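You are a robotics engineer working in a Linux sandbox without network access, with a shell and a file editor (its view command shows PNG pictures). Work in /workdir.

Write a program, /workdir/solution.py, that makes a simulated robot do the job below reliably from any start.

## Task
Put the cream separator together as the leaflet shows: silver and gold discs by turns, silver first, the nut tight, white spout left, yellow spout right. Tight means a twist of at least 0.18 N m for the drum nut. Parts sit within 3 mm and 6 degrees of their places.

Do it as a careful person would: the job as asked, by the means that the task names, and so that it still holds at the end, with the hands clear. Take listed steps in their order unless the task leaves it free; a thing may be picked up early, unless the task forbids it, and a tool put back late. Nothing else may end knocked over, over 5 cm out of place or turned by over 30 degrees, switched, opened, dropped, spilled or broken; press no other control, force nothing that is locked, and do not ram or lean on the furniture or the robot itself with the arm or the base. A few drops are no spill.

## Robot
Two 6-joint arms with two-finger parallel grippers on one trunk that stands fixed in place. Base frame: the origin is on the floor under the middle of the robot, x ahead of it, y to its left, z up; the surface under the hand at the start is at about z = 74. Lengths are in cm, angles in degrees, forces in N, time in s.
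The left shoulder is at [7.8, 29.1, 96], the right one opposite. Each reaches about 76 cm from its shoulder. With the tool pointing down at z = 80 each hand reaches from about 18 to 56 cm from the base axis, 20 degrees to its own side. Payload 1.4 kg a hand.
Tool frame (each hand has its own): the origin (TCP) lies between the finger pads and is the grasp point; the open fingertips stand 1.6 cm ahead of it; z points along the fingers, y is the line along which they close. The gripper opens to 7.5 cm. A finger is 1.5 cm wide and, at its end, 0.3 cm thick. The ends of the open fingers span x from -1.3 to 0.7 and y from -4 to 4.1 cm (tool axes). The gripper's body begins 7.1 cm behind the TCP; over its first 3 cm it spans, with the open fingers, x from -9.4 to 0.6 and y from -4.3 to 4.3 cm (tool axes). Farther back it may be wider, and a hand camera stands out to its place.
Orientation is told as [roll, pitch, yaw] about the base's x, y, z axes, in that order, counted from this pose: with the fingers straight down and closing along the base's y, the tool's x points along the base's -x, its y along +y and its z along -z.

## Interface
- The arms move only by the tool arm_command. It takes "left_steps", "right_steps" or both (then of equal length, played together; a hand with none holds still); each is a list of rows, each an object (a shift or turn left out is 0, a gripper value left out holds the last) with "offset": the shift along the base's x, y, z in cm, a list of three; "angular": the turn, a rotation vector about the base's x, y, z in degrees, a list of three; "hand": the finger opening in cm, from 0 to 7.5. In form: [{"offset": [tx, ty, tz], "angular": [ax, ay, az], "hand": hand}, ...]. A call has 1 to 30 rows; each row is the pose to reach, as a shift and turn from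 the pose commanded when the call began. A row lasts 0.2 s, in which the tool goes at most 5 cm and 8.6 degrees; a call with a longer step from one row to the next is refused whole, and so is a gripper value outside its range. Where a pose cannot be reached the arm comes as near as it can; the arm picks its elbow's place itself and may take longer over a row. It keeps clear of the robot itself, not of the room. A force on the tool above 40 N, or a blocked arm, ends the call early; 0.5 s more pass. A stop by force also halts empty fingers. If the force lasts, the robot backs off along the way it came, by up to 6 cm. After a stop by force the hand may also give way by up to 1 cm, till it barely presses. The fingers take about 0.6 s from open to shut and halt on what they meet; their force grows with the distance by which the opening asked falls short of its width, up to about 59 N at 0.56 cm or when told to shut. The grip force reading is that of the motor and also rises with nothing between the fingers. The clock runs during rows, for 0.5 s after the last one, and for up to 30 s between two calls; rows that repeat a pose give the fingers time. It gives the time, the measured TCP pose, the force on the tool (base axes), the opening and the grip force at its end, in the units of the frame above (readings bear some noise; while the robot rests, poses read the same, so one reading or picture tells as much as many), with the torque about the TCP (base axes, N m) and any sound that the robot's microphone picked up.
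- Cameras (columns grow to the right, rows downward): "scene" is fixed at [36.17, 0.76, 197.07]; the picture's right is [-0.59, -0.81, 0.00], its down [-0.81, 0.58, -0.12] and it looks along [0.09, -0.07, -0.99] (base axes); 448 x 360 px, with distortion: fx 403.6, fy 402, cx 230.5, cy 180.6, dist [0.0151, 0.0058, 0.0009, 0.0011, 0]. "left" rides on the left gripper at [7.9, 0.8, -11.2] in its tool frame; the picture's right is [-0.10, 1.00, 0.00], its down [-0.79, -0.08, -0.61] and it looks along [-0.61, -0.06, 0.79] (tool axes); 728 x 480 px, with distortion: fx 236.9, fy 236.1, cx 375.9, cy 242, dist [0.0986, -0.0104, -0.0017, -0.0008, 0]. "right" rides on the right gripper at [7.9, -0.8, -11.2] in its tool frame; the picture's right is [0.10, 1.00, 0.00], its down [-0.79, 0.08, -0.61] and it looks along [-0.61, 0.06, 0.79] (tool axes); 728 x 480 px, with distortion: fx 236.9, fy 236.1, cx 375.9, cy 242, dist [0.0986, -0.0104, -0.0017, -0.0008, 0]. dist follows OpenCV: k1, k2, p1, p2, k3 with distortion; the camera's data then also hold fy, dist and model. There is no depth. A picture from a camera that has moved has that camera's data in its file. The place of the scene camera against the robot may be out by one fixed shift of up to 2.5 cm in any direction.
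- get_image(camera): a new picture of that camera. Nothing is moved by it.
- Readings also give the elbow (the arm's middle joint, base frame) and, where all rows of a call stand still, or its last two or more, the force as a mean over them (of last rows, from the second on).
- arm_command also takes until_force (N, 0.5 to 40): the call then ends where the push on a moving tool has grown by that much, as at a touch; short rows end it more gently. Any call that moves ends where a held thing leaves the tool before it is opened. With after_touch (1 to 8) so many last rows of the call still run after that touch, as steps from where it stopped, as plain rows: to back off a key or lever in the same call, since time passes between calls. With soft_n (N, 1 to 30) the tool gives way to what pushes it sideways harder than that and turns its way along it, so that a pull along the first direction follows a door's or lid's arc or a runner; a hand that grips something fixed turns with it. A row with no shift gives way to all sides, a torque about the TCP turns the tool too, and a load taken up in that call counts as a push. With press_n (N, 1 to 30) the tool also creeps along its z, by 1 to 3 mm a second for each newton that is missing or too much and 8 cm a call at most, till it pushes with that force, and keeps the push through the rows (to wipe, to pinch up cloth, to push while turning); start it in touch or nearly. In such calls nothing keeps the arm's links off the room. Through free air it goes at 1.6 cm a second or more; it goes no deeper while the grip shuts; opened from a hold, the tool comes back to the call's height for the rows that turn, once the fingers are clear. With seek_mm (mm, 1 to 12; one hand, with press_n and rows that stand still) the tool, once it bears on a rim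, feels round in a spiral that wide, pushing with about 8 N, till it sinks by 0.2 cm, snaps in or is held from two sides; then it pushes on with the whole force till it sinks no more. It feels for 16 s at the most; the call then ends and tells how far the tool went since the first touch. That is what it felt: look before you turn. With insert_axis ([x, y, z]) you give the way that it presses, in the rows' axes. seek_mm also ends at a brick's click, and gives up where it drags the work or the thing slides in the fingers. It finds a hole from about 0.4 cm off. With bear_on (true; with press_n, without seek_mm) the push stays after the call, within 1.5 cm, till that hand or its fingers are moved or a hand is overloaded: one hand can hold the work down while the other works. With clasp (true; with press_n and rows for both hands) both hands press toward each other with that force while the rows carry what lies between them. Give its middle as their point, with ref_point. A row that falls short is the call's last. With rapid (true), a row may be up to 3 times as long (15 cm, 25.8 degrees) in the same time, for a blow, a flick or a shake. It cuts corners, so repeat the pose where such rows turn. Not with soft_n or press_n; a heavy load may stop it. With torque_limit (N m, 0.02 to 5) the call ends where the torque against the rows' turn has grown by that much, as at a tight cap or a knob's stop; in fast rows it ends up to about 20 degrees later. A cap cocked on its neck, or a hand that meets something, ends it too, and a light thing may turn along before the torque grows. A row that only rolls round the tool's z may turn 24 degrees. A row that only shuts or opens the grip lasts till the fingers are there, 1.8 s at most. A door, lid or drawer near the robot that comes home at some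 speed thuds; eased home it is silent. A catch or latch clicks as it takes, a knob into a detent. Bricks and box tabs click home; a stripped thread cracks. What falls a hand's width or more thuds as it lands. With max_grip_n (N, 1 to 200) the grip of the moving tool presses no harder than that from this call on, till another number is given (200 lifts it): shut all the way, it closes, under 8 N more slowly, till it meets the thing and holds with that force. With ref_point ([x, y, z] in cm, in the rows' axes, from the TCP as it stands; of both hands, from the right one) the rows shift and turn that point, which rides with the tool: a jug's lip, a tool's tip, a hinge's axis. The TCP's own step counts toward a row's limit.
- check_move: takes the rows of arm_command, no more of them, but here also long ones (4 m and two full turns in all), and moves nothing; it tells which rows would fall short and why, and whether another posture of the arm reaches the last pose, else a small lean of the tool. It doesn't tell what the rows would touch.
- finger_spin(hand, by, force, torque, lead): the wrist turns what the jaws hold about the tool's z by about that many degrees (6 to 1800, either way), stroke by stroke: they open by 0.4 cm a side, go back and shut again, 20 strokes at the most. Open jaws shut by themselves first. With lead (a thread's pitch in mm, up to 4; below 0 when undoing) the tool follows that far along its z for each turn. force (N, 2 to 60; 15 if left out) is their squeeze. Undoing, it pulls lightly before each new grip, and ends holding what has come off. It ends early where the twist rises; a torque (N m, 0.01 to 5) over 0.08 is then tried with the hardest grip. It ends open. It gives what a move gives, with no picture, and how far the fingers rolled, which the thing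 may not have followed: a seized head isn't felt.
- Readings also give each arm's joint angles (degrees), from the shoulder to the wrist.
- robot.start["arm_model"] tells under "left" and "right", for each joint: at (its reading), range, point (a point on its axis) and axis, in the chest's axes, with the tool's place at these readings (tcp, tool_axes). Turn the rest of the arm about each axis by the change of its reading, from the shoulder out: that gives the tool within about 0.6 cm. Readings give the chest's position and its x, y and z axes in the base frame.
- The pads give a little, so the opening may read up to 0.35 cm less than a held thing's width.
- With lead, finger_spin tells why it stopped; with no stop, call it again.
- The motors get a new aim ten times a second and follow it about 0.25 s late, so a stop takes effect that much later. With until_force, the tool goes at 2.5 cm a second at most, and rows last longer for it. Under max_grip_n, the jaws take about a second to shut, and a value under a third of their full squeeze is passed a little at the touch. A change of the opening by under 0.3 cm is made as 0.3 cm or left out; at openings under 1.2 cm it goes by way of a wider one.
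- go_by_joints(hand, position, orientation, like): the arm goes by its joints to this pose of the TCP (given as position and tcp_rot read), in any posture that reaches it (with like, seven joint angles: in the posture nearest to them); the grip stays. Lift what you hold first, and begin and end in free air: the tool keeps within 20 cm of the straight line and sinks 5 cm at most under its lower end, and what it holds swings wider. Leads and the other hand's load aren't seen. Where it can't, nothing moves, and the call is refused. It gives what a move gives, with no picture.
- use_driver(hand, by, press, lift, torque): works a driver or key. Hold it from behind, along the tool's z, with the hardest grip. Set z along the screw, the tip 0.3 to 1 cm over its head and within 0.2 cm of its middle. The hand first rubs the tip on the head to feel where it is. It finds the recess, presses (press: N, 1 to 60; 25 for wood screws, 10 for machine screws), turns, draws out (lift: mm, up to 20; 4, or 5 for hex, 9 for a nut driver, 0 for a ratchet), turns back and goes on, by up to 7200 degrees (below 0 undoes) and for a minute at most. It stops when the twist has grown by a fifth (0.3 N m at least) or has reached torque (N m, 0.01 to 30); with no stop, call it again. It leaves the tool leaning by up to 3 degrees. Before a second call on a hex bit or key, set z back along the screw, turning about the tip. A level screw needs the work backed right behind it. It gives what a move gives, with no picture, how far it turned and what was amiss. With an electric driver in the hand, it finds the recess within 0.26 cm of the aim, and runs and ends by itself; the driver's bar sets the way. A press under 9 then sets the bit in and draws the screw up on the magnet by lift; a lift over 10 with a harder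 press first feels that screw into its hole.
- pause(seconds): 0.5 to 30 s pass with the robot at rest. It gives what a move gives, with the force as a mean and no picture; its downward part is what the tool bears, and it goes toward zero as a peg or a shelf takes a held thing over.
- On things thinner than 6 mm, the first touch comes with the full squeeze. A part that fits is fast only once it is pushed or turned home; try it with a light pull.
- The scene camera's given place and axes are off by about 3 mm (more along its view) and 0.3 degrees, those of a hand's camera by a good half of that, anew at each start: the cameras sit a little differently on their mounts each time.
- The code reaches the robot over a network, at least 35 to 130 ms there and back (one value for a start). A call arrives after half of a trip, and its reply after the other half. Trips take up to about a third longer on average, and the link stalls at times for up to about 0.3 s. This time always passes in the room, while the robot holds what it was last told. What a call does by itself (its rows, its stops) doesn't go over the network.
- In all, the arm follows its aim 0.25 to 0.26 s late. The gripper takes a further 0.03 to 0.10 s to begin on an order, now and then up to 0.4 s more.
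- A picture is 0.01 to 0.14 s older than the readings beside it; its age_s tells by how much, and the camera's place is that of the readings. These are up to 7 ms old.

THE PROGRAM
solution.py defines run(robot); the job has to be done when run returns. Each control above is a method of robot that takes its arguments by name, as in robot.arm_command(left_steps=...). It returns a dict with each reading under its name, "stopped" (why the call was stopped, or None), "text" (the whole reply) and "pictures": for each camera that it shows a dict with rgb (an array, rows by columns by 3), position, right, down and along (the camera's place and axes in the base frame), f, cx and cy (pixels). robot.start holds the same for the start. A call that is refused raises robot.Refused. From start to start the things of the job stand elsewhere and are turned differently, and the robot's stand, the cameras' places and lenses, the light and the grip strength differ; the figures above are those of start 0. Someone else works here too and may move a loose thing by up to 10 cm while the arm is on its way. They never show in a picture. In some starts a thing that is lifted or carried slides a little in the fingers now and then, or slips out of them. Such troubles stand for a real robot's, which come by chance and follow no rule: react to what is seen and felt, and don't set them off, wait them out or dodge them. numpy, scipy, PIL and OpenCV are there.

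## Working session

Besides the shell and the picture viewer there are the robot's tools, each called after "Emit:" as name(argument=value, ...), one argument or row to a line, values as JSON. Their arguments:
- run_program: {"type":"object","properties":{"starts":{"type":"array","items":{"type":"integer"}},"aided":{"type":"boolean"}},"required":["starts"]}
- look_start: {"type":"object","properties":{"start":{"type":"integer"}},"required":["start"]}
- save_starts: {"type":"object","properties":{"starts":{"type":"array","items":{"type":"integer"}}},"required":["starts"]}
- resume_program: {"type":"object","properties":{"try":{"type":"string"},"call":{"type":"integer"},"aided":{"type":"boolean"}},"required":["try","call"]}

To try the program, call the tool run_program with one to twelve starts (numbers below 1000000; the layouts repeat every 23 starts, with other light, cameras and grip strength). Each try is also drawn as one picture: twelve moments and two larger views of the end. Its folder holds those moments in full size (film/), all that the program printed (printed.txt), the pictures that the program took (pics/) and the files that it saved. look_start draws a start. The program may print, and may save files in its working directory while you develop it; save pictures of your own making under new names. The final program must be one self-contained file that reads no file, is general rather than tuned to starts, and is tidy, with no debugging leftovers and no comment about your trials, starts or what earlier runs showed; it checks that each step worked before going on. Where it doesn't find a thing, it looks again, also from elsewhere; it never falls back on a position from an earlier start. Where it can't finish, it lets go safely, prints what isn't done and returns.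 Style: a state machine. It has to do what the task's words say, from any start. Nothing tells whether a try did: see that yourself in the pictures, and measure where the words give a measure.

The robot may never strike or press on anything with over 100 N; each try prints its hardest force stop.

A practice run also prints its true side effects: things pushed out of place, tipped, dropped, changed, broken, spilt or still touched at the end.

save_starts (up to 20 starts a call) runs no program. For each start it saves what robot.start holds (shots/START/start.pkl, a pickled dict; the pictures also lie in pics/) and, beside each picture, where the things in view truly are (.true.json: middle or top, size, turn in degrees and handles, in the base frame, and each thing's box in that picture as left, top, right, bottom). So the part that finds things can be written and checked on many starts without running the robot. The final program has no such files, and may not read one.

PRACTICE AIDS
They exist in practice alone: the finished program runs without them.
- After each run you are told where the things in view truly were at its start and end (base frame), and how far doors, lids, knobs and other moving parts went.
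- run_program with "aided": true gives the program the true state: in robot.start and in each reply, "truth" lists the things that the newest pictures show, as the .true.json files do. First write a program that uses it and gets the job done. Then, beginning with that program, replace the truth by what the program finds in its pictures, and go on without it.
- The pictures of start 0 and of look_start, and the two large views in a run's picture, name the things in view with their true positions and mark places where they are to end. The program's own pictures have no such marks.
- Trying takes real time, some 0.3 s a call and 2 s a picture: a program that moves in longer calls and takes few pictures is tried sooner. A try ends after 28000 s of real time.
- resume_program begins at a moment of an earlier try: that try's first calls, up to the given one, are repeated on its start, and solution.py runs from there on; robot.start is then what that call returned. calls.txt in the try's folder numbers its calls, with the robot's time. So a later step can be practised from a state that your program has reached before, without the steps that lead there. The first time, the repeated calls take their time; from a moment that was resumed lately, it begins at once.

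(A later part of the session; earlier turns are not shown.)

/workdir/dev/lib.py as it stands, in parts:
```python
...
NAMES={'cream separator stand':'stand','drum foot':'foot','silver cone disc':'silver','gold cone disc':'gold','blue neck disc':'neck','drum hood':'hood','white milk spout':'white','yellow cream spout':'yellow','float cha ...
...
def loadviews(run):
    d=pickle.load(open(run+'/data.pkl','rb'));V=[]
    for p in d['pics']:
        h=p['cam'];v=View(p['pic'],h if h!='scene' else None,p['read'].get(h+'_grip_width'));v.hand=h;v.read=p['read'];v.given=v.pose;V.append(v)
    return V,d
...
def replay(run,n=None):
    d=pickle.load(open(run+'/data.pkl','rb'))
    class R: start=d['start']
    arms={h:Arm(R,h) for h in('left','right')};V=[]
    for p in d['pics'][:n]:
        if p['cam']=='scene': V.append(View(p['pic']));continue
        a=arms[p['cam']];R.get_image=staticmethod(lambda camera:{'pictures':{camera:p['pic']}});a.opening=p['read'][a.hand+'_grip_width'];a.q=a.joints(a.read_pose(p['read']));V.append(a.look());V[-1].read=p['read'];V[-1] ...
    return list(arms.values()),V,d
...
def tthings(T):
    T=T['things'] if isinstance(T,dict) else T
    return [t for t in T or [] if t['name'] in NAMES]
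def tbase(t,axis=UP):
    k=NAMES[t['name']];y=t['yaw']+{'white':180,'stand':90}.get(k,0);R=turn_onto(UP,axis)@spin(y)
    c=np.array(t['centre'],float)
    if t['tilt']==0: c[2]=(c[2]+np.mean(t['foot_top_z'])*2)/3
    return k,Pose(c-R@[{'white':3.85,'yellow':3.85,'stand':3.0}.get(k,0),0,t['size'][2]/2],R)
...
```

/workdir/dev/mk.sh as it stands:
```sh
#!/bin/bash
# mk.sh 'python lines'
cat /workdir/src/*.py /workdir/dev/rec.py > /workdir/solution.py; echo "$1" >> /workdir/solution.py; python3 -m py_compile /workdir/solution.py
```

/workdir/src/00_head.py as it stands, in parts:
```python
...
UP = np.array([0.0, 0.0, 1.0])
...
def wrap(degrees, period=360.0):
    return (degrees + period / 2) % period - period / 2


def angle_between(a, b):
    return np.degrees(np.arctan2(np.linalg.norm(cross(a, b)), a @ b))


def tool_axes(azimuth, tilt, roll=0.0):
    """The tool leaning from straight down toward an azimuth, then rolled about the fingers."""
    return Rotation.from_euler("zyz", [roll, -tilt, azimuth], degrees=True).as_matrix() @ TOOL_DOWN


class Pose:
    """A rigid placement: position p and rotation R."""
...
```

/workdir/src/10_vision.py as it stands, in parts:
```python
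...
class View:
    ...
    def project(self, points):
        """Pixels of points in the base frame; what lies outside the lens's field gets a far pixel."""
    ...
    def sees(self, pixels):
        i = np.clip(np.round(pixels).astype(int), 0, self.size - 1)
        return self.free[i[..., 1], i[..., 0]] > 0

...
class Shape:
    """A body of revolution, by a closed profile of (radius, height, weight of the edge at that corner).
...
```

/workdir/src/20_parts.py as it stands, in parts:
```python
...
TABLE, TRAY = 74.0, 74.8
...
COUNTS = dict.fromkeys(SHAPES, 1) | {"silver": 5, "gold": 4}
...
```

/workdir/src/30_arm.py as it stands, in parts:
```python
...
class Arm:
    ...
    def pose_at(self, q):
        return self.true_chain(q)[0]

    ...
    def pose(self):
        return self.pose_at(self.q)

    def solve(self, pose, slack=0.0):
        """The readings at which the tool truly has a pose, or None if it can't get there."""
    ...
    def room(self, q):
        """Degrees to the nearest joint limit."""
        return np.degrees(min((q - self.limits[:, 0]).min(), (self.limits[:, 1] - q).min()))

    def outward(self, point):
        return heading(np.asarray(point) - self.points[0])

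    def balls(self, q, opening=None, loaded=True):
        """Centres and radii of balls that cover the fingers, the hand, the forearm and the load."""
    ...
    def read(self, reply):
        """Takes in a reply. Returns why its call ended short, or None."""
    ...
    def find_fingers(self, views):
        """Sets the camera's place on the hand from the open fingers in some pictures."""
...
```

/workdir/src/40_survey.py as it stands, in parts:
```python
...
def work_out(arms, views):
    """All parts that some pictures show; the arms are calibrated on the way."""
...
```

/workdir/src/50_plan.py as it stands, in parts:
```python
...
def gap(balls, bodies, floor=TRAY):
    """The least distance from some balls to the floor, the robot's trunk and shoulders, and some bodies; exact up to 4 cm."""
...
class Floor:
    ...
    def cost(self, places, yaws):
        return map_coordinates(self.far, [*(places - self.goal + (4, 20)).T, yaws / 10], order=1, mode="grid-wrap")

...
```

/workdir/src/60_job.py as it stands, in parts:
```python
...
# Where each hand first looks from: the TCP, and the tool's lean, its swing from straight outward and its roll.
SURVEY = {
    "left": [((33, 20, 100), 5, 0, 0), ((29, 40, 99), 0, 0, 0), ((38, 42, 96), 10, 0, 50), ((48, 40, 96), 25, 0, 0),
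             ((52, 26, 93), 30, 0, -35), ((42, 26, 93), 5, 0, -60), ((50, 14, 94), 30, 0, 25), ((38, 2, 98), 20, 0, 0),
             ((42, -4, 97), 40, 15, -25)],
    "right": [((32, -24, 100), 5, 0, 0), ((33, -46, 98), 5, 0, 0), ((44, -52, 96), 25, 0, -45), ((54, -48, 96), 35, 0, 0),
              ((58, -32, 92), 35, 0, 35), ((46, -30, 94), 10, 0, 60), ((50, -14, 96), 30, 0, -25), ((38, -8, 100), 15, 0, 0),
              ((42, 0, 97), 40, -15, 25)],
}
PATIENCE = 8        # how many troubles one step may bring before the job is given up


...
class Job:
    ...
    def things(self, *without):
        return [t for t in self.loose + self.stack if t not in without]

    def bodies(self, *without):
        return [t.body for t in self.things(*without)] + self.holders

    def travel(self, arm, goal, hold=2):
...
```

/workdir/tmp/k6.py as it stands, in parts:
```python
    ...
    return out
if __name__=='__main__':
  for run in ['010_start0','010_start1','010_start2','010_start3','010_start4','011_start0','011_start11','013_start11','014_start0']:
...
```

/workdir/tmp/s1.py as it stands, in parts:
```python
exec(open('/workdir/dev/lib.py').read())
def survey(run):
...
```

View /workdir/tmp/a.png

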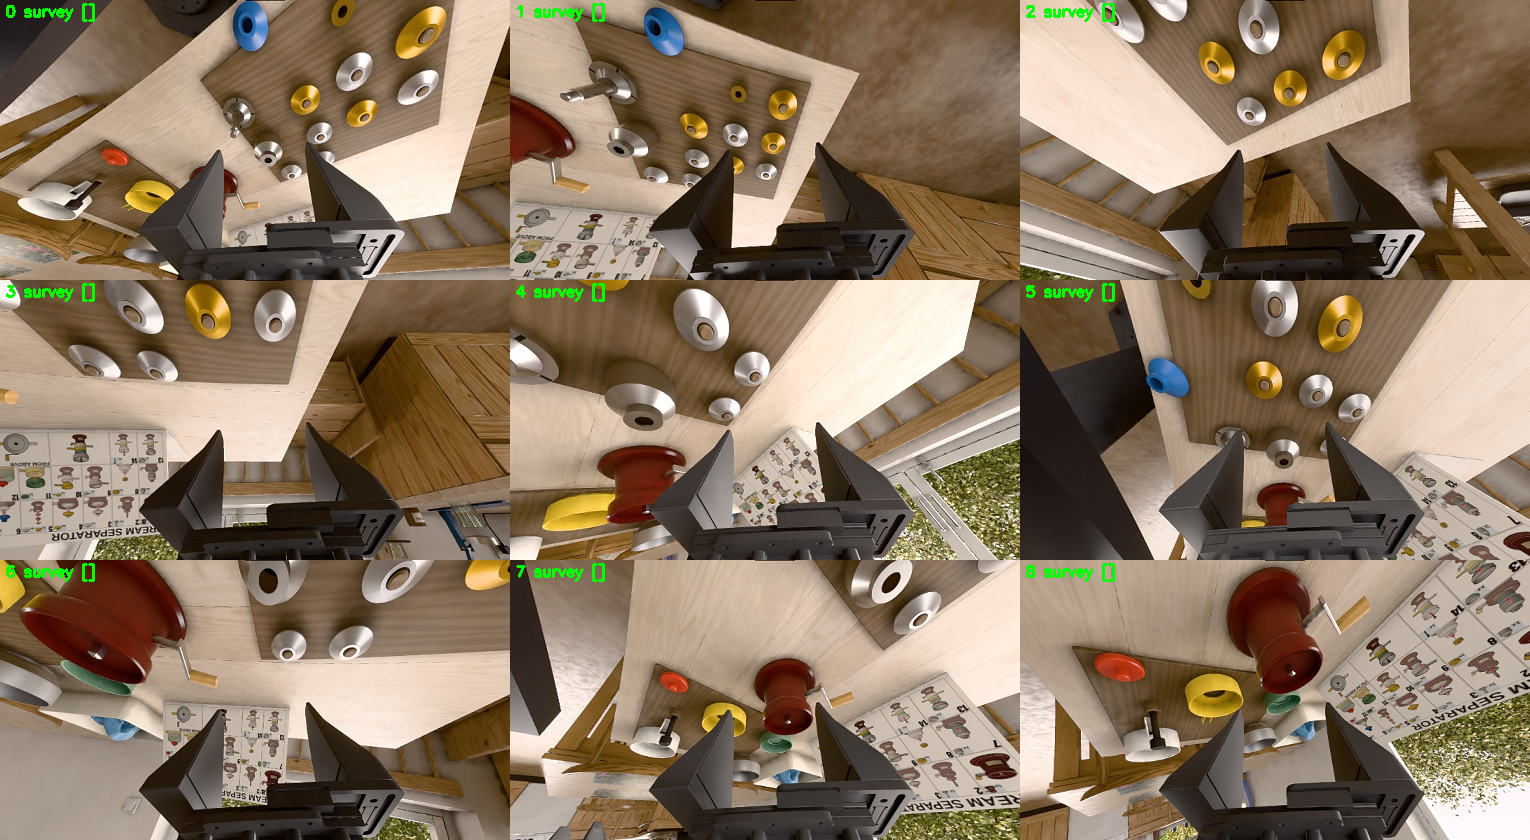

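```bash
cd /workdir && export OMP_NUM_THREADS=1 OPENBLAS_NUM_THREADS=1 && cat > tmp/o1.py <<'E'
exec(open('/workdir/dev/lib.py').read())
arms,V,d=replay('runs/035_start6',1)
X,Y=np.meshgrid(np.arange(28,77,3.),np.arange(-70,53,3.),indexing='ij')
W=np.ones(X.shape);W[(X>66)&(Y>-20)]=0.05;W[(X>60)&(Y>0)]*=0.4;W[(abs(Y+8)<12)&(X<45)]=0.5;W[Y>47]*=.4;W[Y<-64]*=.5
C=np.dstack([X,Y,0*X]).reshape(-1,3);W=W.ravel()
OFF=np.array([(3.5,0,74.8),(-3.5,0,74.8),(0,3.5,74.8),(0,-3.5,74.8),(0,0,79),(0,0,84)])
def quality(arm,q):
    cam=arm.pose_at(q)*arm.mount;arm.lens.pose=cam
    px=arm.lens.project(C[:,None]+OFF);s=arm.lens.sees(px)
    to=cam.p-(C+[0,0,76]);dist=np.linalg.norm(to,axis=1);el=np.degrees(np.arcsin(to[:,2]/dist))
    far=np.where(C[:,1]<-20,50,44)
    qq=np.clip((s.mean(1)-.5)*2,0,1)**2*np.clip((far-dist)/16,0,1)*np.clip((el-28)/15,0,1)
    az=np.arctan2(to[:,1],to[:,0])[:,None]-np.radians([0,90,180,270])
    return qq[:,None]*(np.maximum(np.cos(az),0)**2*np.cos(np.radians(el))[:,None]**.5+.25*(1-np.cos(np.radians(el))[:,None]**.5))
def value(S): return (W*(np.log(1-np.exp(-S.sum(-1)/2.)+.08)+.25*(1-np.exp(-S/.6)).sum(-1))).sum(-1)
rng=np.random.default_rng(0);cands={}
for arm in arms:
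    arm.lens.free=cv2.erode(arm.lens.free,np.ones((15,15),np.uint8));L=[]
    while len(L)<2500:
        p=(int(rng.integers(20,59)),int(arm.side*rng.integers(-6,58)),int(rng.integers(92,108)));tilt=int(rng.integers(-2,9)*5);sw=int(rng.integers(-4,5)*10);ro=int(rng.integers(-10,11)*10)
        q=arm.solve(Pose(p,tool_axes(arm.outward(p)+sw,tilt,ro)))
        if q is None or arm.room(q)<5: continue
        B=arm.balls(q)
        if gap(B,[],86)<4.5 or (B[:,0]+B[:,3]).max()>62: continue
        L.append(((p,tilt,sw,ro),q,quality(arm,q).astype(np.float32)))
    cands[arm.hand]=L
for n in (9,11):
    chosen=[(h,0) for _ in range(n) for h in cands];Q={h:np.array([c[2] for c in L]) for h,L in cands.items()}
    cur=[Q[h][0]*0 for h,_ in chosen]
    for it in range(4):
        for i,(h,_) in enumerate(chosen):
            S=sum(cur)-cur[i];j=int(np.argmax(value(S+Q[h])));chosen[i]=(h,j);cur[i]=Q[h][j]
    S=sum(cur);print(n,value(S))
    for arm in arms:
        L=[cands[h][j] for h,j in chosen if h==arm.hand]
        best=None
        for t in range(300):
            o=list(rng.permutation(len(L)));cost=lambda o:sum(abs(L[a][1]-L[b][1]).max() for a,b in zip(o,o[1:]))
            imp=True
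            while imp:
                imp=False
                for a in range(len(o)):
                    for b in range(a+2,len(o)+1):
                        o2=o[:a]+o[a:b][::-1]+o[b:]
                        if cost(o2)<cost(o)-1e-9: o=o2;imp=True
            if best is None or cost(o)<cost(best): best=o
            if t>10: break
        print(arm.hand,[L[i][0] for i in best]);print(np.degrees(np.std([l[1] for l in L],0)))
    print(np.round(S.sum(-1).reshape(X.shape)[::2,::-2]).astype(int))
S=sum(quality(a,a.solve(Pose(p,tool_axes(a.outward(p)+sw,t,r)))) for a in arms for p,t,sw,r in SURVEY[a.hand]);print('old',value(S));print(np.round(S.sum(-1).reshape(X.shape)[::2,::-2]).astype(int))
E
time python3 tmp/o1.py
```

```text
9 92.05731655114889
left [((43, 37, 93), 5, 10, 30), ((46, 25, 94), 10, 0, 70), ((49, 40, 93), 0, 30, 70), ((49, 13, 94), 5, -20, 100), ((46, -5, 94), 20, 10, 70), ((34, 2, 95), 0, 10, 40), ((35, 10, 93), 5, 20, 10), ((41, 35, 93), 5, -40, 0), ((52, 10, 95), 15, -20, -80)]
[21.48  8.64 13.81  6.88  1.97 57.65]
right [((46, -22, 93), 10, -10, -70), ((57, -31, 96), 15, 0, -100), ((49, -42, 95), 5, -40, -40), ((50, -50, 94), 20, -40, -20), ((35, -48, 95), 0, 30, 0), ((51, -14, 94), 10, 10, 70), ((53, -35, 96), 15, 40, 60), ((51, -56, 95), 20, -10, 100), ((54, -56, 96), 25, 30, 80)]
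[16.98  6.78 10.9   6.62  6.92 79.65]
[[1 1 1 1 1 1 2 1 1 2 2 1 1 2 3 3 2 1 1 1 1]
 [1 1 2 3 3 3 3 2 2 1 2 1 3 4 5 6 4 3 2 2 1]
 [1 1 4 4 3 3 4 2 2 1 2 1 3 4 4 4 4 4 3 2 1]
 [1 2 3 3 3 2 2 3 2 2 2 2 3 3 2 2 2 4 3 2 1]
 [1 2 1 3 2 2 2 2 2 2 2 3 4 3 2 2 2 4 4 3 1]
 [1 1 1 1 2 2 2 2 2 1 2 2 3 3 3 3 3 4 3 2 1]
 [1 1 1 0 1 1 0 2 1 2 1 2 2 2 3 3 3 4 2 1 1]
 [0 1 0 0 0 0 0 0 1 1 1 0 1 2 2 1 2 2 2 1 1]
 [0 0 0 0 0 0 0 0 0 0 0 0 1 1 1 1 1 1 1 1 0]]
11 174.91943866705896
left [((49, 40, 93), 0, 30, 70), ((49, 13, 94), 5, -20, 100), ((46, -5, 94), 20, 10, 70), ((34, 2, 95), 0, 10, 40), ((35, 10, 93), 5, 20, 10), ((50, 14, 94), 15, -30, 70), ((43, 37, 93), 5, 10, 30), ((33, 36, 93), 0, 40, -60), ((49, 40, 95), 20, 20, -100), ((52, 30, 93), 5, -40, -40), ((52, 10, 95), 15, -20, -80)]
[20.29 10.6  16.46  7.98  4.31 63.57]
right [((46, -22, 93), 10, -10, -70), ((57, -31, 96), 15, 0, -100), ((49, -42, 95), 5, -40, -40), ((50, -50, 94), 20, -40, -20), ((33, -47, 93), 0, 0, 40), ((35, -48, 95), 0, 30, 0), ((51, -33, 95), 10, -40, 90), ((51, -14, 94), 10, 10, 70), ((53, -35, 96), 15, 40, 60), ((51, -56, 95), 20, -10, 100), ((54, -56, 96), 25, 30, 80)]
[16.66  8.29 13.65  6.7   6.61 72.99]
[[1 2 1 2 2 2 2 1 1 2 2 1 2 3 4 4 3 2 2 1 1]
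 [1 2 3 3 3 4 3 2 2 1 2 2 5 5 6 7 5 4 3 3 2]
 [1 2 3 5 3 3 3 2 2 1 2 2 5 5 5 4 5 4 4 3 1]
 [1 2 3 4 3 2 3 3 2 2 2 3 4 4 3 2 3 4 3 2 1]
 [1 2 3 3 2 2 3 3 3 2 2 3 4 4 3 3 2 4 4 3 1]
 [1 2 2 2 2 1 2 2 2 1 2 2 3 4 4 4 4 4 3 2 1]
 [1 1 1 1 1 0 1 1 1 2 1 2 2 3 3 4 4 5 2 1 1]
 [1 1 1 1 1 0 0 0 1 1 1 0 2 2 2 2 2 3 2 1 1]
 [0 0 0 0 0 0 0 0 0 0 0 0 1 1 1 2 1 1 1 1 0]]
old -163.3612445229498
[[1 1 1 1 1 1 1 1 0 0 1 1 3 2 0 0 1 1 1 2 1]
 [0 1 1 1 2 2 1 1 1 1 1 2 3 2 2 2 1 1 2 2 1]
 [1 1 1 1 2 1 1 1 1 1 1 1 3 3 2 1 1 2 1 1 0]
 [1 1 1 1 1 2 2 2 1 1 1 1 2 2 2 1 1 2 2 1 0]
 [1 1 2 3 2 2 2 2 2 1 2 2 4 2 2 1 0 1 1 1 1]
 [0 1 1 3 3 2 1 1 2 2 1 2 3 3 2 2 1 2 2 1 1]
 [0 0 1 2 2 1 1 0 1 1 1 1 1 2 3 2 2 2 1 1 0]
 [0 0 0 1 0 0 0 0 0 0 0 0 0 2 2 2 2 1 1 0 0]
 [0 0 0 0 0 0 0 0 0 0 0 0 0 1 1 1 1 0 0 0 0]]
real	0m21.155s
user	0m19.761s
sys	0m1.311s
```

```bash
cd /workdir && export OMP_NUM_THREADS=1 OPENBLAS_NUM_THREADS=1 && python3 - <<'E'
s=open('tmp/o1.py').read()
s=s.replace("for n in (9,11):","for n in (12,):")
s=s.replace("    S=sum(cur);print(n,value(S))","""    A={a.hand:a for a in arms}
    for it in range(14000):
        i=rng.integers(len(chosen));h,j=chosen[i];arm=A[h];p,tilt,sw,ro=cands[h][j][0]
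        p=tuple(int(v) for v in np.array(p)+np.round(rng.normal(0,[2,2,1.5])));tilt+=5*int(round(rng.normal(0,.7)));sw=int(np.clip(sw+10*int(round(rng.normal(0,.7))),-40,40));ro+=10*int(round(rng.normal(0,.8)))
        q=arm.solve(Pose(p,tool_axes(arm.outward(p)+sw,tilt,ro)))
        if q is None or arm.room(q)<5 or p[1]*arm.side<-6: continue
        B=arm.balls(q)
        if gap(B,[],86)<4.5 or (B[:,0]+B[:,3]).max()>62: continue
        Qn=quality(arm,q);S=sum(cur)
        if value(S-cur[i]+Qn)>value(S): cands[h].append(((p,tilt,sw,ro),q,Qn));chosen[i]=(h,len(cands[h])-1);cur[i]=Qn
    S=sum(cur);print(n,value(S))""")
s=s.replace("W[Y<-64]*=.5","W[Y<-64]*=.5;W[(X<36)&(Y>5)&(Y<45)]*=2;W[(X>62)&(Y<-18)]*=1.5")
open('tmp/o2.py','w').write(s)
E
time python3 tmp/o2.py | head -16
```

```text
12 295.09689016500926
left [((52, -5, 94), 25, 10, -120), ((51, 11, 93), 5, 0, -110), ((47, 37, 93), -5, -40, -70), ((52, 42, 93), 10, 20, -120), ((42, 30, 93), -5, 30, -50), ((34, 29, 93), 0, 30, -20), ((32, 18, 93), 5, 10, 20), ((45, 29, 93), 0, 0, 50), ((50, 30, 93), 0, 20, 70), ((45, 11, 93), 5, -10, 90), ((42, -1, 93), 10, 30, 60), ((32, -6, 93), 5, 0, 60)]
[19.77 11.47 16.14  7.19  2.63 74.96]
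right [((51, -21, 93), 0, -30, -80), ((55, -31, 94), 5, 0, -110), ((55, -39, 94), 10, -40, -70), ((57, -28, 94), 15, 0, -100), ((52, -50, 94), 20, -30, -40), ((34, -50, 94), 0, 10, 20), ((35, -43, 95), 5, 30, -10), ((49, -15, 93), 10, 10, 40), ((55, -49, 95), 35, -20, 100), ((57, -58, 96), 30, 0, 110), ((50, -60, 94), 15, 20, 90), ((54, -39, 93), 5, 20, 90)]
[15.51  8.8  12.9  12.09  5.67 86.26]
[[1 2 3 3 3 4 3 3 2 2 1 1 2 4 4 3 2 2 2 2 1]
 [1 3 4 5 5 4 4 4 3 2 2 2 4 5 6 5 4 4 4 3 2]
 [1 3 4 5 5 3 4 4 2 3 2 2 5 5 6 4 4 5 4 3 1]
 [2 3 2 4 4 2 2 3 3 2 3 3 5 5 4 4 4 4 3 3 1]
 [2 3 3 3 3 3 3 3 3 3 2 3 4 4 4 4 6 4 5 3 1]
 [1 1 2 2 2 2 2 3 3 3 2 3 5 3 4 5 4 4 3 3 2]
 [1 1 1 1 1 1 0 1 1 2 1 2 4 4 3 4 4 4 4 3 1]
 [1 1 1 1 1 0 0 0 0 0 1 1 3 4 4 4 3 3 4 3 2]
 [0 0 0 0 0 0 0 0 0 0 0 0 3 3 3 2 2 2 2 2 1]]
old -202.11105906877333
[[1 1 1 1 1 1 1 1 0 0 1 1 3 2 0 0 1 1 1 2 1]
real	0m27.060s
user	0m26.112s
sys	0m0.940s
```

```bash
cd /workdir && cat dev/ed.py && python3 - <<'E'
exec(open('dev/ed.py').read())
s=open('src/60_job.py').read()
a=s.index('SURVEY = {');b=s.index('PATIENCE = 8')
s=s[:a]+'''SURVEY = {
    "left": [((32, -6, 93), 5, 0, 60), ((42, -1, 93), 10, 30, 60), ((45, 11, 93), 5, -10, 90), ((50, 30, 93), 0, 20, 70),
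             ((45, 29, 93), 0, 0, 50), ((32, 18, 93), 5, 10, 20), ((34, 29, 93), 0, 30, -20), ((42, 30, 93), -5, 30, -50),
             ((52, -5, 94), 25, 10, -120), ((51, 11, 93), 5, 0, -110), ((52, 42, 93), 10, 20, -120), ((47, 37, 93), -5, -40, -70)],
    "right": [((34, -50, 94), 0, 10, 20), ((35, -43, 95), 5, 30, -10), ((52, -50, 94), 20, -30, -40), ((57, -28, 94), 15, 0, -100),
              ((55, -39, 94), 10, -40, -70), ((55, -31, 94), 5, 0, -110), ((51, -21, 93), 0, -30, -80), ((55, -49, 95), 35, -20, 100),
              ((57, -58, 96), 30, 0, 110), ((50, -60, 94), 15, 20, 90), ((54, -39, 93), 5, 20, 90), ((49, -15, 93), 10, 10, 40)],
}
UNKNOWN = Shape([(0, 0, 0), (75, 0, 0), (75, 13, 0), (0, 13, 0)]), Pose((55, 0, TABLE))    # where parts may be, before any is seen
'''+s[b:]
s=s.replace("        return [t.body for t in self.things(*without)] + self.holders\n","        return [t.body for t in self.things(*without)] + self.holders if self.things() else [UNKNOWN]\n")
open('src/60_job.py','w').write(s)
E
dev/mk.sh '
def HOOK(job):
    def survey():
        job.park(job.right)
        for arm in job.arms:
            if arm.opening < 7.3: arm.grip(7.5)
            list(job.overview(arm))
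    job.state=survey'
```

```text
def sub(path,*pairs):
    path='/workdir/src/'+path;s=open(path).read()
    for a,b in zip(pairs[::2],pairs[1::2]):
        assert s.count(a)==1,(s.count(a),a)
        s=s.replace(a,b)
    open(path,'w').write(s)
def between(path,a,b,new):
    path='/workdir/src/'+path;s=open(path).read();i=s.index(a);j=s.index(b,i+1) if b else len(s)
    open(path,'w').write(s[:i]+new+s[j:])
```

Emit:
run_program(
  starts=[4,6,7,15,3,24],
  aided=true,
)

```text
start 4: the program ran to its end; ended at 86 s after 51 calls; force stops 0; side effects: none; picture: runs/041_start4/film.png
truly, at the start (base frame, cm): cream separator stand middle [55.0, -13.4, 79.9], turned -91.0 degrees; drum foot middle [37.2, 10.3, 79.6], turned -84.0 degrees; silver cone disc middle [41.0, 27.8, 76.9], turned -81.0 degrees; gold cone disc middle [31.0, 34.9, 76.9], turned -81.0 degrees; silver cone disc middle [60.8, 11.5, 76.9], turned -81.0 degrees; gold cone disc middle [49.6, 29.2, 76.9], turned -81.0 degrees; silver cone disc middle [48.2, 37.8, 76.9], turned -81.0 degrees; gold cone disc middle [42.5, 19.2, 76.9], turned -81.0 degrees; silver cone disc middle [59.3, 20.4, 76.9], turned -81.0 degrees; gold cone disc middle [39.6, 36.4, 76.9], turned -81.0 degrees; silver cone disc middle [51.0, 20.7, 76.9], turned -81.0 degrees; blue neck disc middle [30.8, 17.9, 76.2], turned -61.0 degrees; drum hood middle [53.5, 5.3, 78.4], turned 83.0 degrees; white milk spout middle [34.8, -60.7, 77.6], turned 100.0 degrees; yellow cream spout middle [46.7, -37.3, 77.1], turned -88.0 degrees; float chamber middle [66.1, -35.2, 76.8], turned -158.0 degrees
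truly, at the end (base frame, cm): cream separator stand middle [55.0, -13.4, 79.9], turned -91.0 degrees; drum foot middle [37.2, 10.3, 79.6], turned -84.0 degrees; silver cone disc middle [41.0, 27.8, 76.9], turned -81.0 degrees; gold cone disc middle [31.0, 34.9, 76.9], turned -81.0 degrees; silver cone disc middle [60.8, 11.5, 76.9], turned -81.0 degrees; gold cone disc middle [49.6, 29.2, 76.9], turned -81.0 degrees; silver cone disc middle [48.2, 37.8, 76.9], turned -81.0 degrees; gold cone disc middle [42.5, 19.2, 76.9], turned -81.0 degrees; silver cone disc middle [59.3, 20.4, 76.9], turned -81.0 degrees; gold cone disc middle [39.6, 36.4, 76.9], turned -81.0 degrees; silver cone disc middle [51.0, 20.7, 76.9], turned -81.0 degrees; blue neck disc middle [30.8, 17.9, 76.2], turned -61.0 degrees; drum hood middle [53.5, 5.3, 78.4], turned 83.0 degrees; white milk spout middle [34.8, -60.7, 77.6], turned 100.0 degrees; yellow cream spout middle [46.7, -37.3, 77.1], turned -88.0 degrees; float chamber middle [66.1, -35.2, 76.8], turned -158.0 degrees
calls 51 pics 24 cpu 1

start 6: the program ran to its end; ended at 84 s after 51 calls; force stops 0; side effects: none; picture: runs/041_start6/film.png
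truly, at the start (base frame, cm): cream separator stand middle [53.3, -6.6, 79.9], turned -19.0 degrees; drum foot middle [36.5, 11.4, 79.6], turned -117.0 degrees; silver cone disc middle [40.1, 33.4, 76.9], turned -88.0 degrees; gold cone disc middle [31.1, 41.8, 76.9], turned -88.0 degrees; silver cone disc middle [57.6, 14.8, 76.9], turned -88.0 degrees; gold cone disc middle [48.8, 33.8, 76.9], turned -88.0 degrees; silver cone disc middle [48.5, 42.5, 76.9], turned -88.0 degrees; gold cone disc middle [40.4, 24.7, 76.9], turned -88.0 degrees; silver cone disc middle [57.3, 23.8, 76.9], turned -88.0 degrees; gold cone disc middle [39.8, 42.1, 76.9], turned -88.0 degrees; silver cone disc middle [49.1, 25.1, 76.9], turned -88.0 degrees; blue neck disc middle [26.0, 20.7, 76.0], turned 32.0 degrees; drum hood middle [46.4, 13.3, 78.4], turned -102.0 degrees; white milk spout middle [34.6, -49.1, 77.6], turned -89.0 degrees; yellow cream spout middle [46.3, -32.0, 77.1], turned -89.0 degrees; float chamber middle [67.0, -29.5, 76.8], turned 163.0 degrees
truly, at the end (base frame, cm): cream separator stand middle [53.3, -6.6, 79.9], turned -19.0 degrees; drum foot middle [36.5, 11.4, 79.6], turned -117.0 degrees; silver cone disc middle [40.1, 33.4, 76.9], turned -88.0 degrees; gold cone disc middle [31.1, 41.8, 76.9], turned -88.0 degrees; silver cone disc middle [57.6, 14.8, 76.9], turned -88.0 degrees; gold cone disc middle [48.8, 33.8, 76.9], turned -88.0 degrees; silver cone disc middle [48.5, 42.5, 76.9], turned -88.0 degrees; gold cone disc middle [40.4, 24.7, 76.9], turned -88.0 degrees; silver cone disc middle [57.3, 23.8, 76.9], turned -88.0 degrees; gold cone disc middle [39.8, 42.1, 76.9], turned -88.0 degrees; silver cone disc middle [49.1, 25.1,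 76.9], turned -88.0 degrees; blue neck disc middle [26.0, 20.7, 76.0], turned 32.0 degrees; drum hood middle [46.4, 13.3, 78.4], turned -102.0 degrees; white milk spout middle [34.6, -49.1, 77.6], turned -89.0 degrees; yellow cream spout middle [46.3, -32.0, 77.1], turned -89.0 degrees; float chamber middle [67.0, -29.5, 76.8], turned 163.0 degrees
calls 51 pics 24 cpu 1

start 7: the program ran to its end; ended at 82 s after 51 calls; force stops 0; side effects: none; picture: runs/041_start7/film.png
truly, at the start (base frame, cm): cream separator stand middle [53.7, -2.1, 79.9], turned -12.0 degrees; drum foot middle [31.0, 15.8, 79.4], turned -24.0 degrees; silver cone disc middle [46.0, 37.9, 76.9], turned -91.0 degrees; gold cone disc middle [37.4, 46.8, 76.9], turned -91.0 degrees; silver cone disc middle [62.6, 18.4, 76.9], turned -91.0 degrees; gold cone disc middle [54.7, 37.8, 76.9], turned -91.0 degrees; silver cone disc middle [54.8, 46.5, 76.9], turned -91.0 degrees; gold cone disc middle [45.9, 29.2, 76.9], turned -91.0 degrees; silver cone disc middle [62.7, 27.4, 76.9], turned -91.0 degrees; gold cone disc middle [46.1, 46.6, 76.9], turned -91.0 degrees; silver cone disc middle [54.6, 29.1, 76.9], turned -91.0 degrees; blue neck disc middle [37.2, 29.4, 76.2], turned -91.0 degrees; drum hood middle [51.6, 18.6, 78.4], turned -91.0 degrees; white milk spout middle [38.3, -45.6, 77.6], turned -2.0 degrees; yellow cream spout middle [49.1, -27.8, 77.1], turned -91.0 degrees; float chamber middle [69.1, -25.9, 76.8], turned -75.0 degrees
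truly, at the end (base frame, cm): cream separator stand middle [53.7, -2.1, 79.9], turned -12.0 degrees; drum foot middle [31.0, 15.8, 79.4], turned -24.0 degrees; silver cone disc middle [46.0, 37.9, 76.9], turned -91.0 degrees; gold cone disc middle [37.4, 46.8, 76.9], turned -91.0 degrees; silver cone disc middle [62.6, 18.4, 76.9], turned -91.0 degrees; gold cone disc middle [54.7, 37.8, 76.9], turned -91.0 degrees; silver cone disc middle [54.8, 46.5, 76.9], turned -91.0 degrees; gold cone disc middle [45.9, 29.2, 76.9], turned -91.0 degrees; silver cone disc middle [62.7, 27.4, 76.9], turned -91.0 degrees; gold cone disc middle [46.1, 46.6, 76.9], turned -91.0 degrees; silver cone disc middle [54.6, 29.1, 76.9], turned -91.0 degrees; blue neck disc middle [37.2, 29.4, 76.2], turned -91.0 degrees; drum hood middle [51.6, 18.6, 78.4], turned -91.0 degrees; white milk spout middle [38.3, -45.6, 77.6], turned -2.0 degrees; yellow cream spout middle [49.1, -27.8, 77.1], turned -91.0 degrees; float chamber middle [69.1, -25.9, 76.8], turned -75.0 degrees
calls 51 pics 24 cpu 1

start 15: the program ran to its end; ended at 78 s after 51 calls; force stops 0; side effects: none; picture: runs/041_start15/film.png
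truly, at the start (base frame, cm): cream separator stand middle [56.2, -8.7, 79.9], turned 97.0 degrees; drum foot middle [35.0, 10.4, 79.6], turned -7.0 degrees; silver cone disc middle [45.0, 34.0, 76.9], turned -85.0 degrees; gold cone disc middle [35.6, 42.0, 76.9], turned -85.0 degrees; silver cone disc middle [63.2, 16.1, 76.9], turned -85.0 degrees; gold cone disc middle [53.6, 34.7, 76.9], turned -85.0 degrees; silver cone disc middle [52.9, 43.4, 76.9], turned -85.0 degrees; gold cone disc middle [45.6, 25.3, 76.9], turned -85.0 degrees; silver cone disc middle [62.5, 25.1, 76.9], turned -85.0 degrees; gold cone disc middle [44.3, 42.7, 76.9], turned -85.0 degrees; silver cone disc middle [54.3, 26.0, 76.9], turned -85.0 degrees; blue neck disc middle [31.0, 25.0, 76.0], turned -19.0 degrees; drum hood middle [47.0, 12.4, 78.4], turned -133.0 degrees; white milk spout middle [38.5, -49.2, 77.6], turned -90.0 degrees; yellow cream spout middle [53.7, -25.8, 77.1], turned 1.0 degrees; float chamber middle [73.4, -29.7, 76.6], turned 155.0 degrees
truly, at the end (base frame, cm): cream separator stand middle [56.2, -8.7, 79.9], turned 97.0 degrees; drum foot middle [35.0, 10.4, 79.6], turned -7.0 degrees; silver cone disc middle [45.0, 34.0, 76.9], turned -85.0 degrees; gold cone disc middle [35.6, 42.0, 76.9], turned -85.0 degrees; silver cone disc middle [63.2, 16.1, 76.9], turned -85.0 degrees; gold cone disc middle [53.6, 34.7, 76.9], turned -85.0 degrees; silver cone disc middle [52.9, 43.4, 76.9], turned -85.0 degrees; gold cone disc middle [45.6, 25.3, 76.9], turned -85.0 degrees; silver cone disc middle [62.5, 25.1, 76.9], turned -85.0 degrees; gold cone disc middle [44.3, 42.7, 76.9], turned -85.0 degrees; silver cone disc middle [54.3, 26.0, 76.9],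 turned -85.0 degrees; blue neck disc middle [31.0, 25.0, 76.0], turned -19.0 degrees; drum hood middle [47.0, 12.4, 78.4], turned -133.0 degrees; white milk spout middle [38.5, -49.2, 77.6], turned -90.0 degrees; yellow cream spout middle [53.7, -25.8, 77.1], turned 1.0 degrees; float chamber middle [73.4, -29.7, 76.6], turned 155.0 degrees
calls 51 pics 24 cpu 1

start 3: the program ran to its end; ended at 78 s after 51 calls; force stops 0; side effects: none; picture: runs/041_start3/film.png
truly, at the start (base frame, cm): cream separator stand middle [56.7, -6.2, 79.9], turned 159.0 degrees; drum foot middle [39.9, 16.0, 79.6], turned 163.0 degrees; silver cone disc middle [47.5, 33.1, 76.9], turned -91.0 degrees; gold cone disc middle [39.0, 42.0, 76.9], turned -91.0 degrees; silver cone disc middle [63.9, 13.5, 76.9], turned -91.0 degrees; gold cone disc middle [56.2, 32.9, 76.9], turned -91.0 degrees; silver cone disc middle [56.4, 41.6, 76.9], turned -91.0 degrees; gold cone disc middle [47.3, 24.4, 76.9], turned -91.0 degrees; silver cone disc middle [64.1, 22.5, 76.9], turned -91.0 degrees; gold cone disc middle [47.7, 41.8, 76.9], turned -91.0 degrees; silver cone disc middle [56.0, 24.2, 76.9], turned -91.0 degrees; blue neck disc middle [38.6, 24.6, 76.2], turned -91.0 degrees; drum hood middle [52.5, 12.7, 78.4], turned 179.0 degrees; white milk spout middle [38.5, -49.2, 77.6], turned -90.0 degrees; yellow cream spout middle [50.5, -32.4, 77.1], turned -90.0 degrees; float chamber middle [73.6, -33.4, 76.6], turned -9.0 degrees
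truly, at the end (base frame, cm): cream separator stand middle [56.7, -6.2, 79.9], turned 159.0 degrees; drum foot middle [39.9, 16.0, 79.6], turned 163.0 degrees; silver cone disc middle [47.5, 33.1, 76.9], turned -91.0 degrees; gold cone disc middle [39.0, 42.0, 76.9], turned -91.0 degrees; silver cone disc middle [63.9, 13.5, 76.9], turned -91.0 degrees; gold cone disc middle [56.2, 32.9, 76.9], turned -91.0 degrees; silver cone disc middle [56.4, 41.6, 76.9], turned -91.0 degrees; gold cone disc middle [47.3, 24.4, 76.9], turned -91.0 degrees; silver cone disc middle [64.1, 22.5, 76.9], turned -91.0 degrees; gold cone disc middle [47.7, 41.8, 76.9], turned -91.0 degrees; silver cone disc middle [56.0, 24.2, 76.9], turned -91.0 degrees; blue neck disc middle [38.6, 24.6, 76.2], turned -91.0 degrees; drum hood middle [52.5, 12.7, 78.4], turned 179.0 degrees; white milk spout middle [38.5, -49.2, 77.6], turned -90.0 degrees; yellow cream spout middle [50.5, -32.4, 77.1], turned -90.0 degrees; float chamber middle [73.6, -33.4, 76.6], turned -9.0 degrees
calls 51 pics 24 cpu 1

start 24: the program ran to its end; ended at 86 s after 51 calls; force stops 0; side effects: none; picture: runs/041_start24/film.png
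truly, at the start (base frame, cm): cream separator stand middle [49.2, 3.2, 79.9], turned 27.0 degrees; drum foot middle [39.2, 22.6, 79.6], turned -35.0 degrees; silver cone disc middle [43.8, 43.9, 76.9], turned -90.0 degrees; gold cone disc middle [35.0, 52.6, 76.9], turned -90.0 degrees; silver cone disc middle [60.7, 24.7, 76.9], turned -90.0 degrees; gold cone disc middle [52.5, 43.9, 76.9], turned -90.0 degrees; silver cone disc middle [52.4, 52.6, 76.9], turned -90.0 degrees; gold cone disc middle [43.8, 35.2, 76.9], turned -90.0 degrees; silver cone disc middle [60.6, 33.7, 76.9], turned -90.0 degrees; gold cone disc middle [43.7, 52.6, 76.9], turned -90.0 degrees; silver cone disc middle [52.5, 35.2, 76.9], turned -90.0 degrees; blue neck disc middle [34.2, 36.8, 76.2], turned 56.0 degrees; drum hood middle [49.7, 24.6, 78.4], turned -90.0 degrees; white milk spout middle [35.8, -45.1, 77.6], turned 99.0 degrees; yellow cream spout middle [50.6, -22.4, 77.1], turned -90.0 degrees; float chamber middle [72.9, -22.4, 76.7], turned 9.0 degrees
truly, at the end (base frame, cm): cream separator stand middle [49.2, 3.2, 79.9], turned 27.0 degrees; drum foot middle [39.2, 22.6, 79.6], turned -35.0 degrees; silver cone disc middle [43.8, 43.9, 76.9], turned -90.0 degrees; gold cone disc middle [35.0, 52.6, 76.9], turned -90.0 degrees; silver cone disc middle [60.7, 24.7, 76.9], turned -90.0 degrees; gold cone disc middle [52.5, 43.9, 76.9], turned -90.0 degrees; silver cone disc middle [52.4, 52.6, 76.9], turned -90.0 degrees; gold cone disc middle [43.8, 35.2, 76.9], turned -90.0 degrees; silver cone disc middle [60.6, 33.7, 76.9], turned -90.0 degrees; gold cone disc middle [43.7, 52.6, 76.9], turned -90.0 degrees; silver cone disc middle [52.5, 35.2, 76.9], turned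 -90.0 degrees; blue neck disc middle [34.2, 36.8, 76.2], turned 56.0 degrees; drum hood middle [49.7, 24.6, 78.4], turned -90.0 degrees; white milk spout middle [35.8, -45.1, 77.6], turned 99.0 degrees; yellow cream spout middle [50.6, -22.4, 77.1], turned -90.0 degrees; float chamber middle [72.9, -22.4, 76.7], turned 9.0 degrees
calls 51 pics 24 cpu 1
```

```bash
cd /workdir && export OMP_NUM_THREADS=1 OPENBLAS_NUM_THREADS=1 && cat > tmp/s1.py <<'E'
exec(open('/workdir/dev/lib.py').read())
def truths(V):
    G={}
    for v in V:
        for x in tthings(v.truth): G[tuple(x['centre'])]=tbase(x)+(x['tilt'],)
    return list(G.values())
def load(run):
    d=pickle.load(open(glob.glob('runs/'+run+'/data.pkl')[0],'rb'));n=sum(1 for _ in itertools.takewhile(lambda p:p.get('state','survey')=='survey',d['pics']));del d
    arms,V,d=replay('runs/'+run,n)
    for a in arms: a.find_fingers([v for v in V if v.arm is a])
    return arms,V
def report(run,T,G,t):
    miss=Counter(COUNTS)-Counter(t.kind for t in T);err=[];turn_=[]
    for th in T:
        g=[(np.linalg.norm((g[1].p-th.pose.p)[:2]),g) for g in G if g[0]==th.kind]
        if g:
            e,g=min(g,key=lambda a:a[0]);err.append((round(e,2),th.kind))
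            if th.shape.lines and abs(wrap(th.pose.yaw-g[1].yaw,th.shape.period))>5: turn_.append((th.kind,round(wrap(th.pose.yaw-g[1].yaw,th.shape.period))))
    print(run,'%.0fs'%t,'nG',len(G),'miss',dict(miss),'med %.2f'%np.median([e[0] for e in err] or [0]),[(float(e),k) for e,k in sorted(err)[-2:]],'few',[(t.kind,len(t.sightings)) for t in T if len(t.sightings)<3],'lean',[(t.kind,round(angle_between(UP,t.pose.axis))) for t in T if angle_between(UP,t.pose.axis)>3],'true',[(g[0],g[2]) for g in G if g[2]>3],'turn',turn_,flush=True)
if __name__=='__main__':
  for run in sys.argv[1:]:
    arms,V=load(run);t0=time.time();T=work_out(arms,V);report(run,T,truths(V),time.time()-t0)
    pickle.dump(([(v.pose.p,v.pose.R) for v in V],[(t.kind,t.pose.p,t.pose.R) for t in T]),open('tmp/cal_%s.pkl'%run,'wb'))
E
(python3 tmp/s1.py 041_start4 041_start6 041_start7 > tmp/o1.txt 2>&1 &  python3 tmp/s1.py 041_start15 041_start3 041_start24 > tmp/o2.txt 2>&1; wait); cat tmp/o1.txt tmp/o2.txt
python3 - <<'E'
exec(open('/workdir/dev/lib.py').read())
P={}
for s in range(40):
    for c in ['scene','left','right']:
        for t in json.load(open(f'/workdir/shots/{s}/pics/000_{c}.true.json'))['things']:
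            if t['name'] in NAMES: P.setdefault(NAMES[t['name']],{})[(s,)+tuple(t['centre'])]=tbase(t)[1].p
for k,v in P.items(): v=np.array(list(v.values()));print(k,len(v),v.min(0)[:2],v.max(0)[:2])
E
```

```text
041_start4 34s nG 16 miss {} med 0.06 [(0.25, 'chamber'), (0.37, 'white')] few [] lean [] true [] turn []
041_start6 33s nG 16 miss {} med 0.20 [(0.46, 'chamber'), (0.48, 'white')] few [] lean [('neck', 11), ('plug', 5)] true [('neck', 12)] turn []
041_start7 32s nG 16 miss {'foot': 1, 'plug': 1} med 0.45 [(0.66, 'gold'), (0.67, 'silver')] few [] lean [] true [('foot', 12)] turn []
041_start15 34s nG 16 miss {} med 0.38 [(0.62, 'white'), (0.66, 'chamber')] few [('silver', 2)] lean [('chamber', 8), ('neck', 11), ('plug', 4)] true [('neck', 12), ('chamber', 7)] turn []
041_start3 34s nG 16 miss {} med 0.21 [(0.32, 'yellow'), (0.41, 'white')] few [] lean [('chamber', 7), ('plug', 3), ('nut', 27)] true [('chamber', 7)] turn []
041_start24 32s nG 16 miss {} med 0.16 [(0.26, 'white'), (0.33, 'chamber')] few [] lean [('chamber', 8)] true [('chamber', 8)] turn []
stand 40 [ 50.56 -14.9 ] [59.18  1.28]
foot 40 [27.7 10.3] [42.7 22.6]
silver 200 [37.8  7. ] [66.7 52.7]
gold 160 [29.1 19.2] [57.1 52.6]
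neck 40 [26.  17.1] [40.1 36.8]
hood 40 [44.5  5.3] [53.5 24.6]
white 40 [ 29.97 -58.05] [ 46.94 -41.3 ]
yellow 40 [ 44.03 -33.55] [ 51.73 -18.45]
chamber 40 [ 61.1 -38.5] [ 73.6 -22.4]
```

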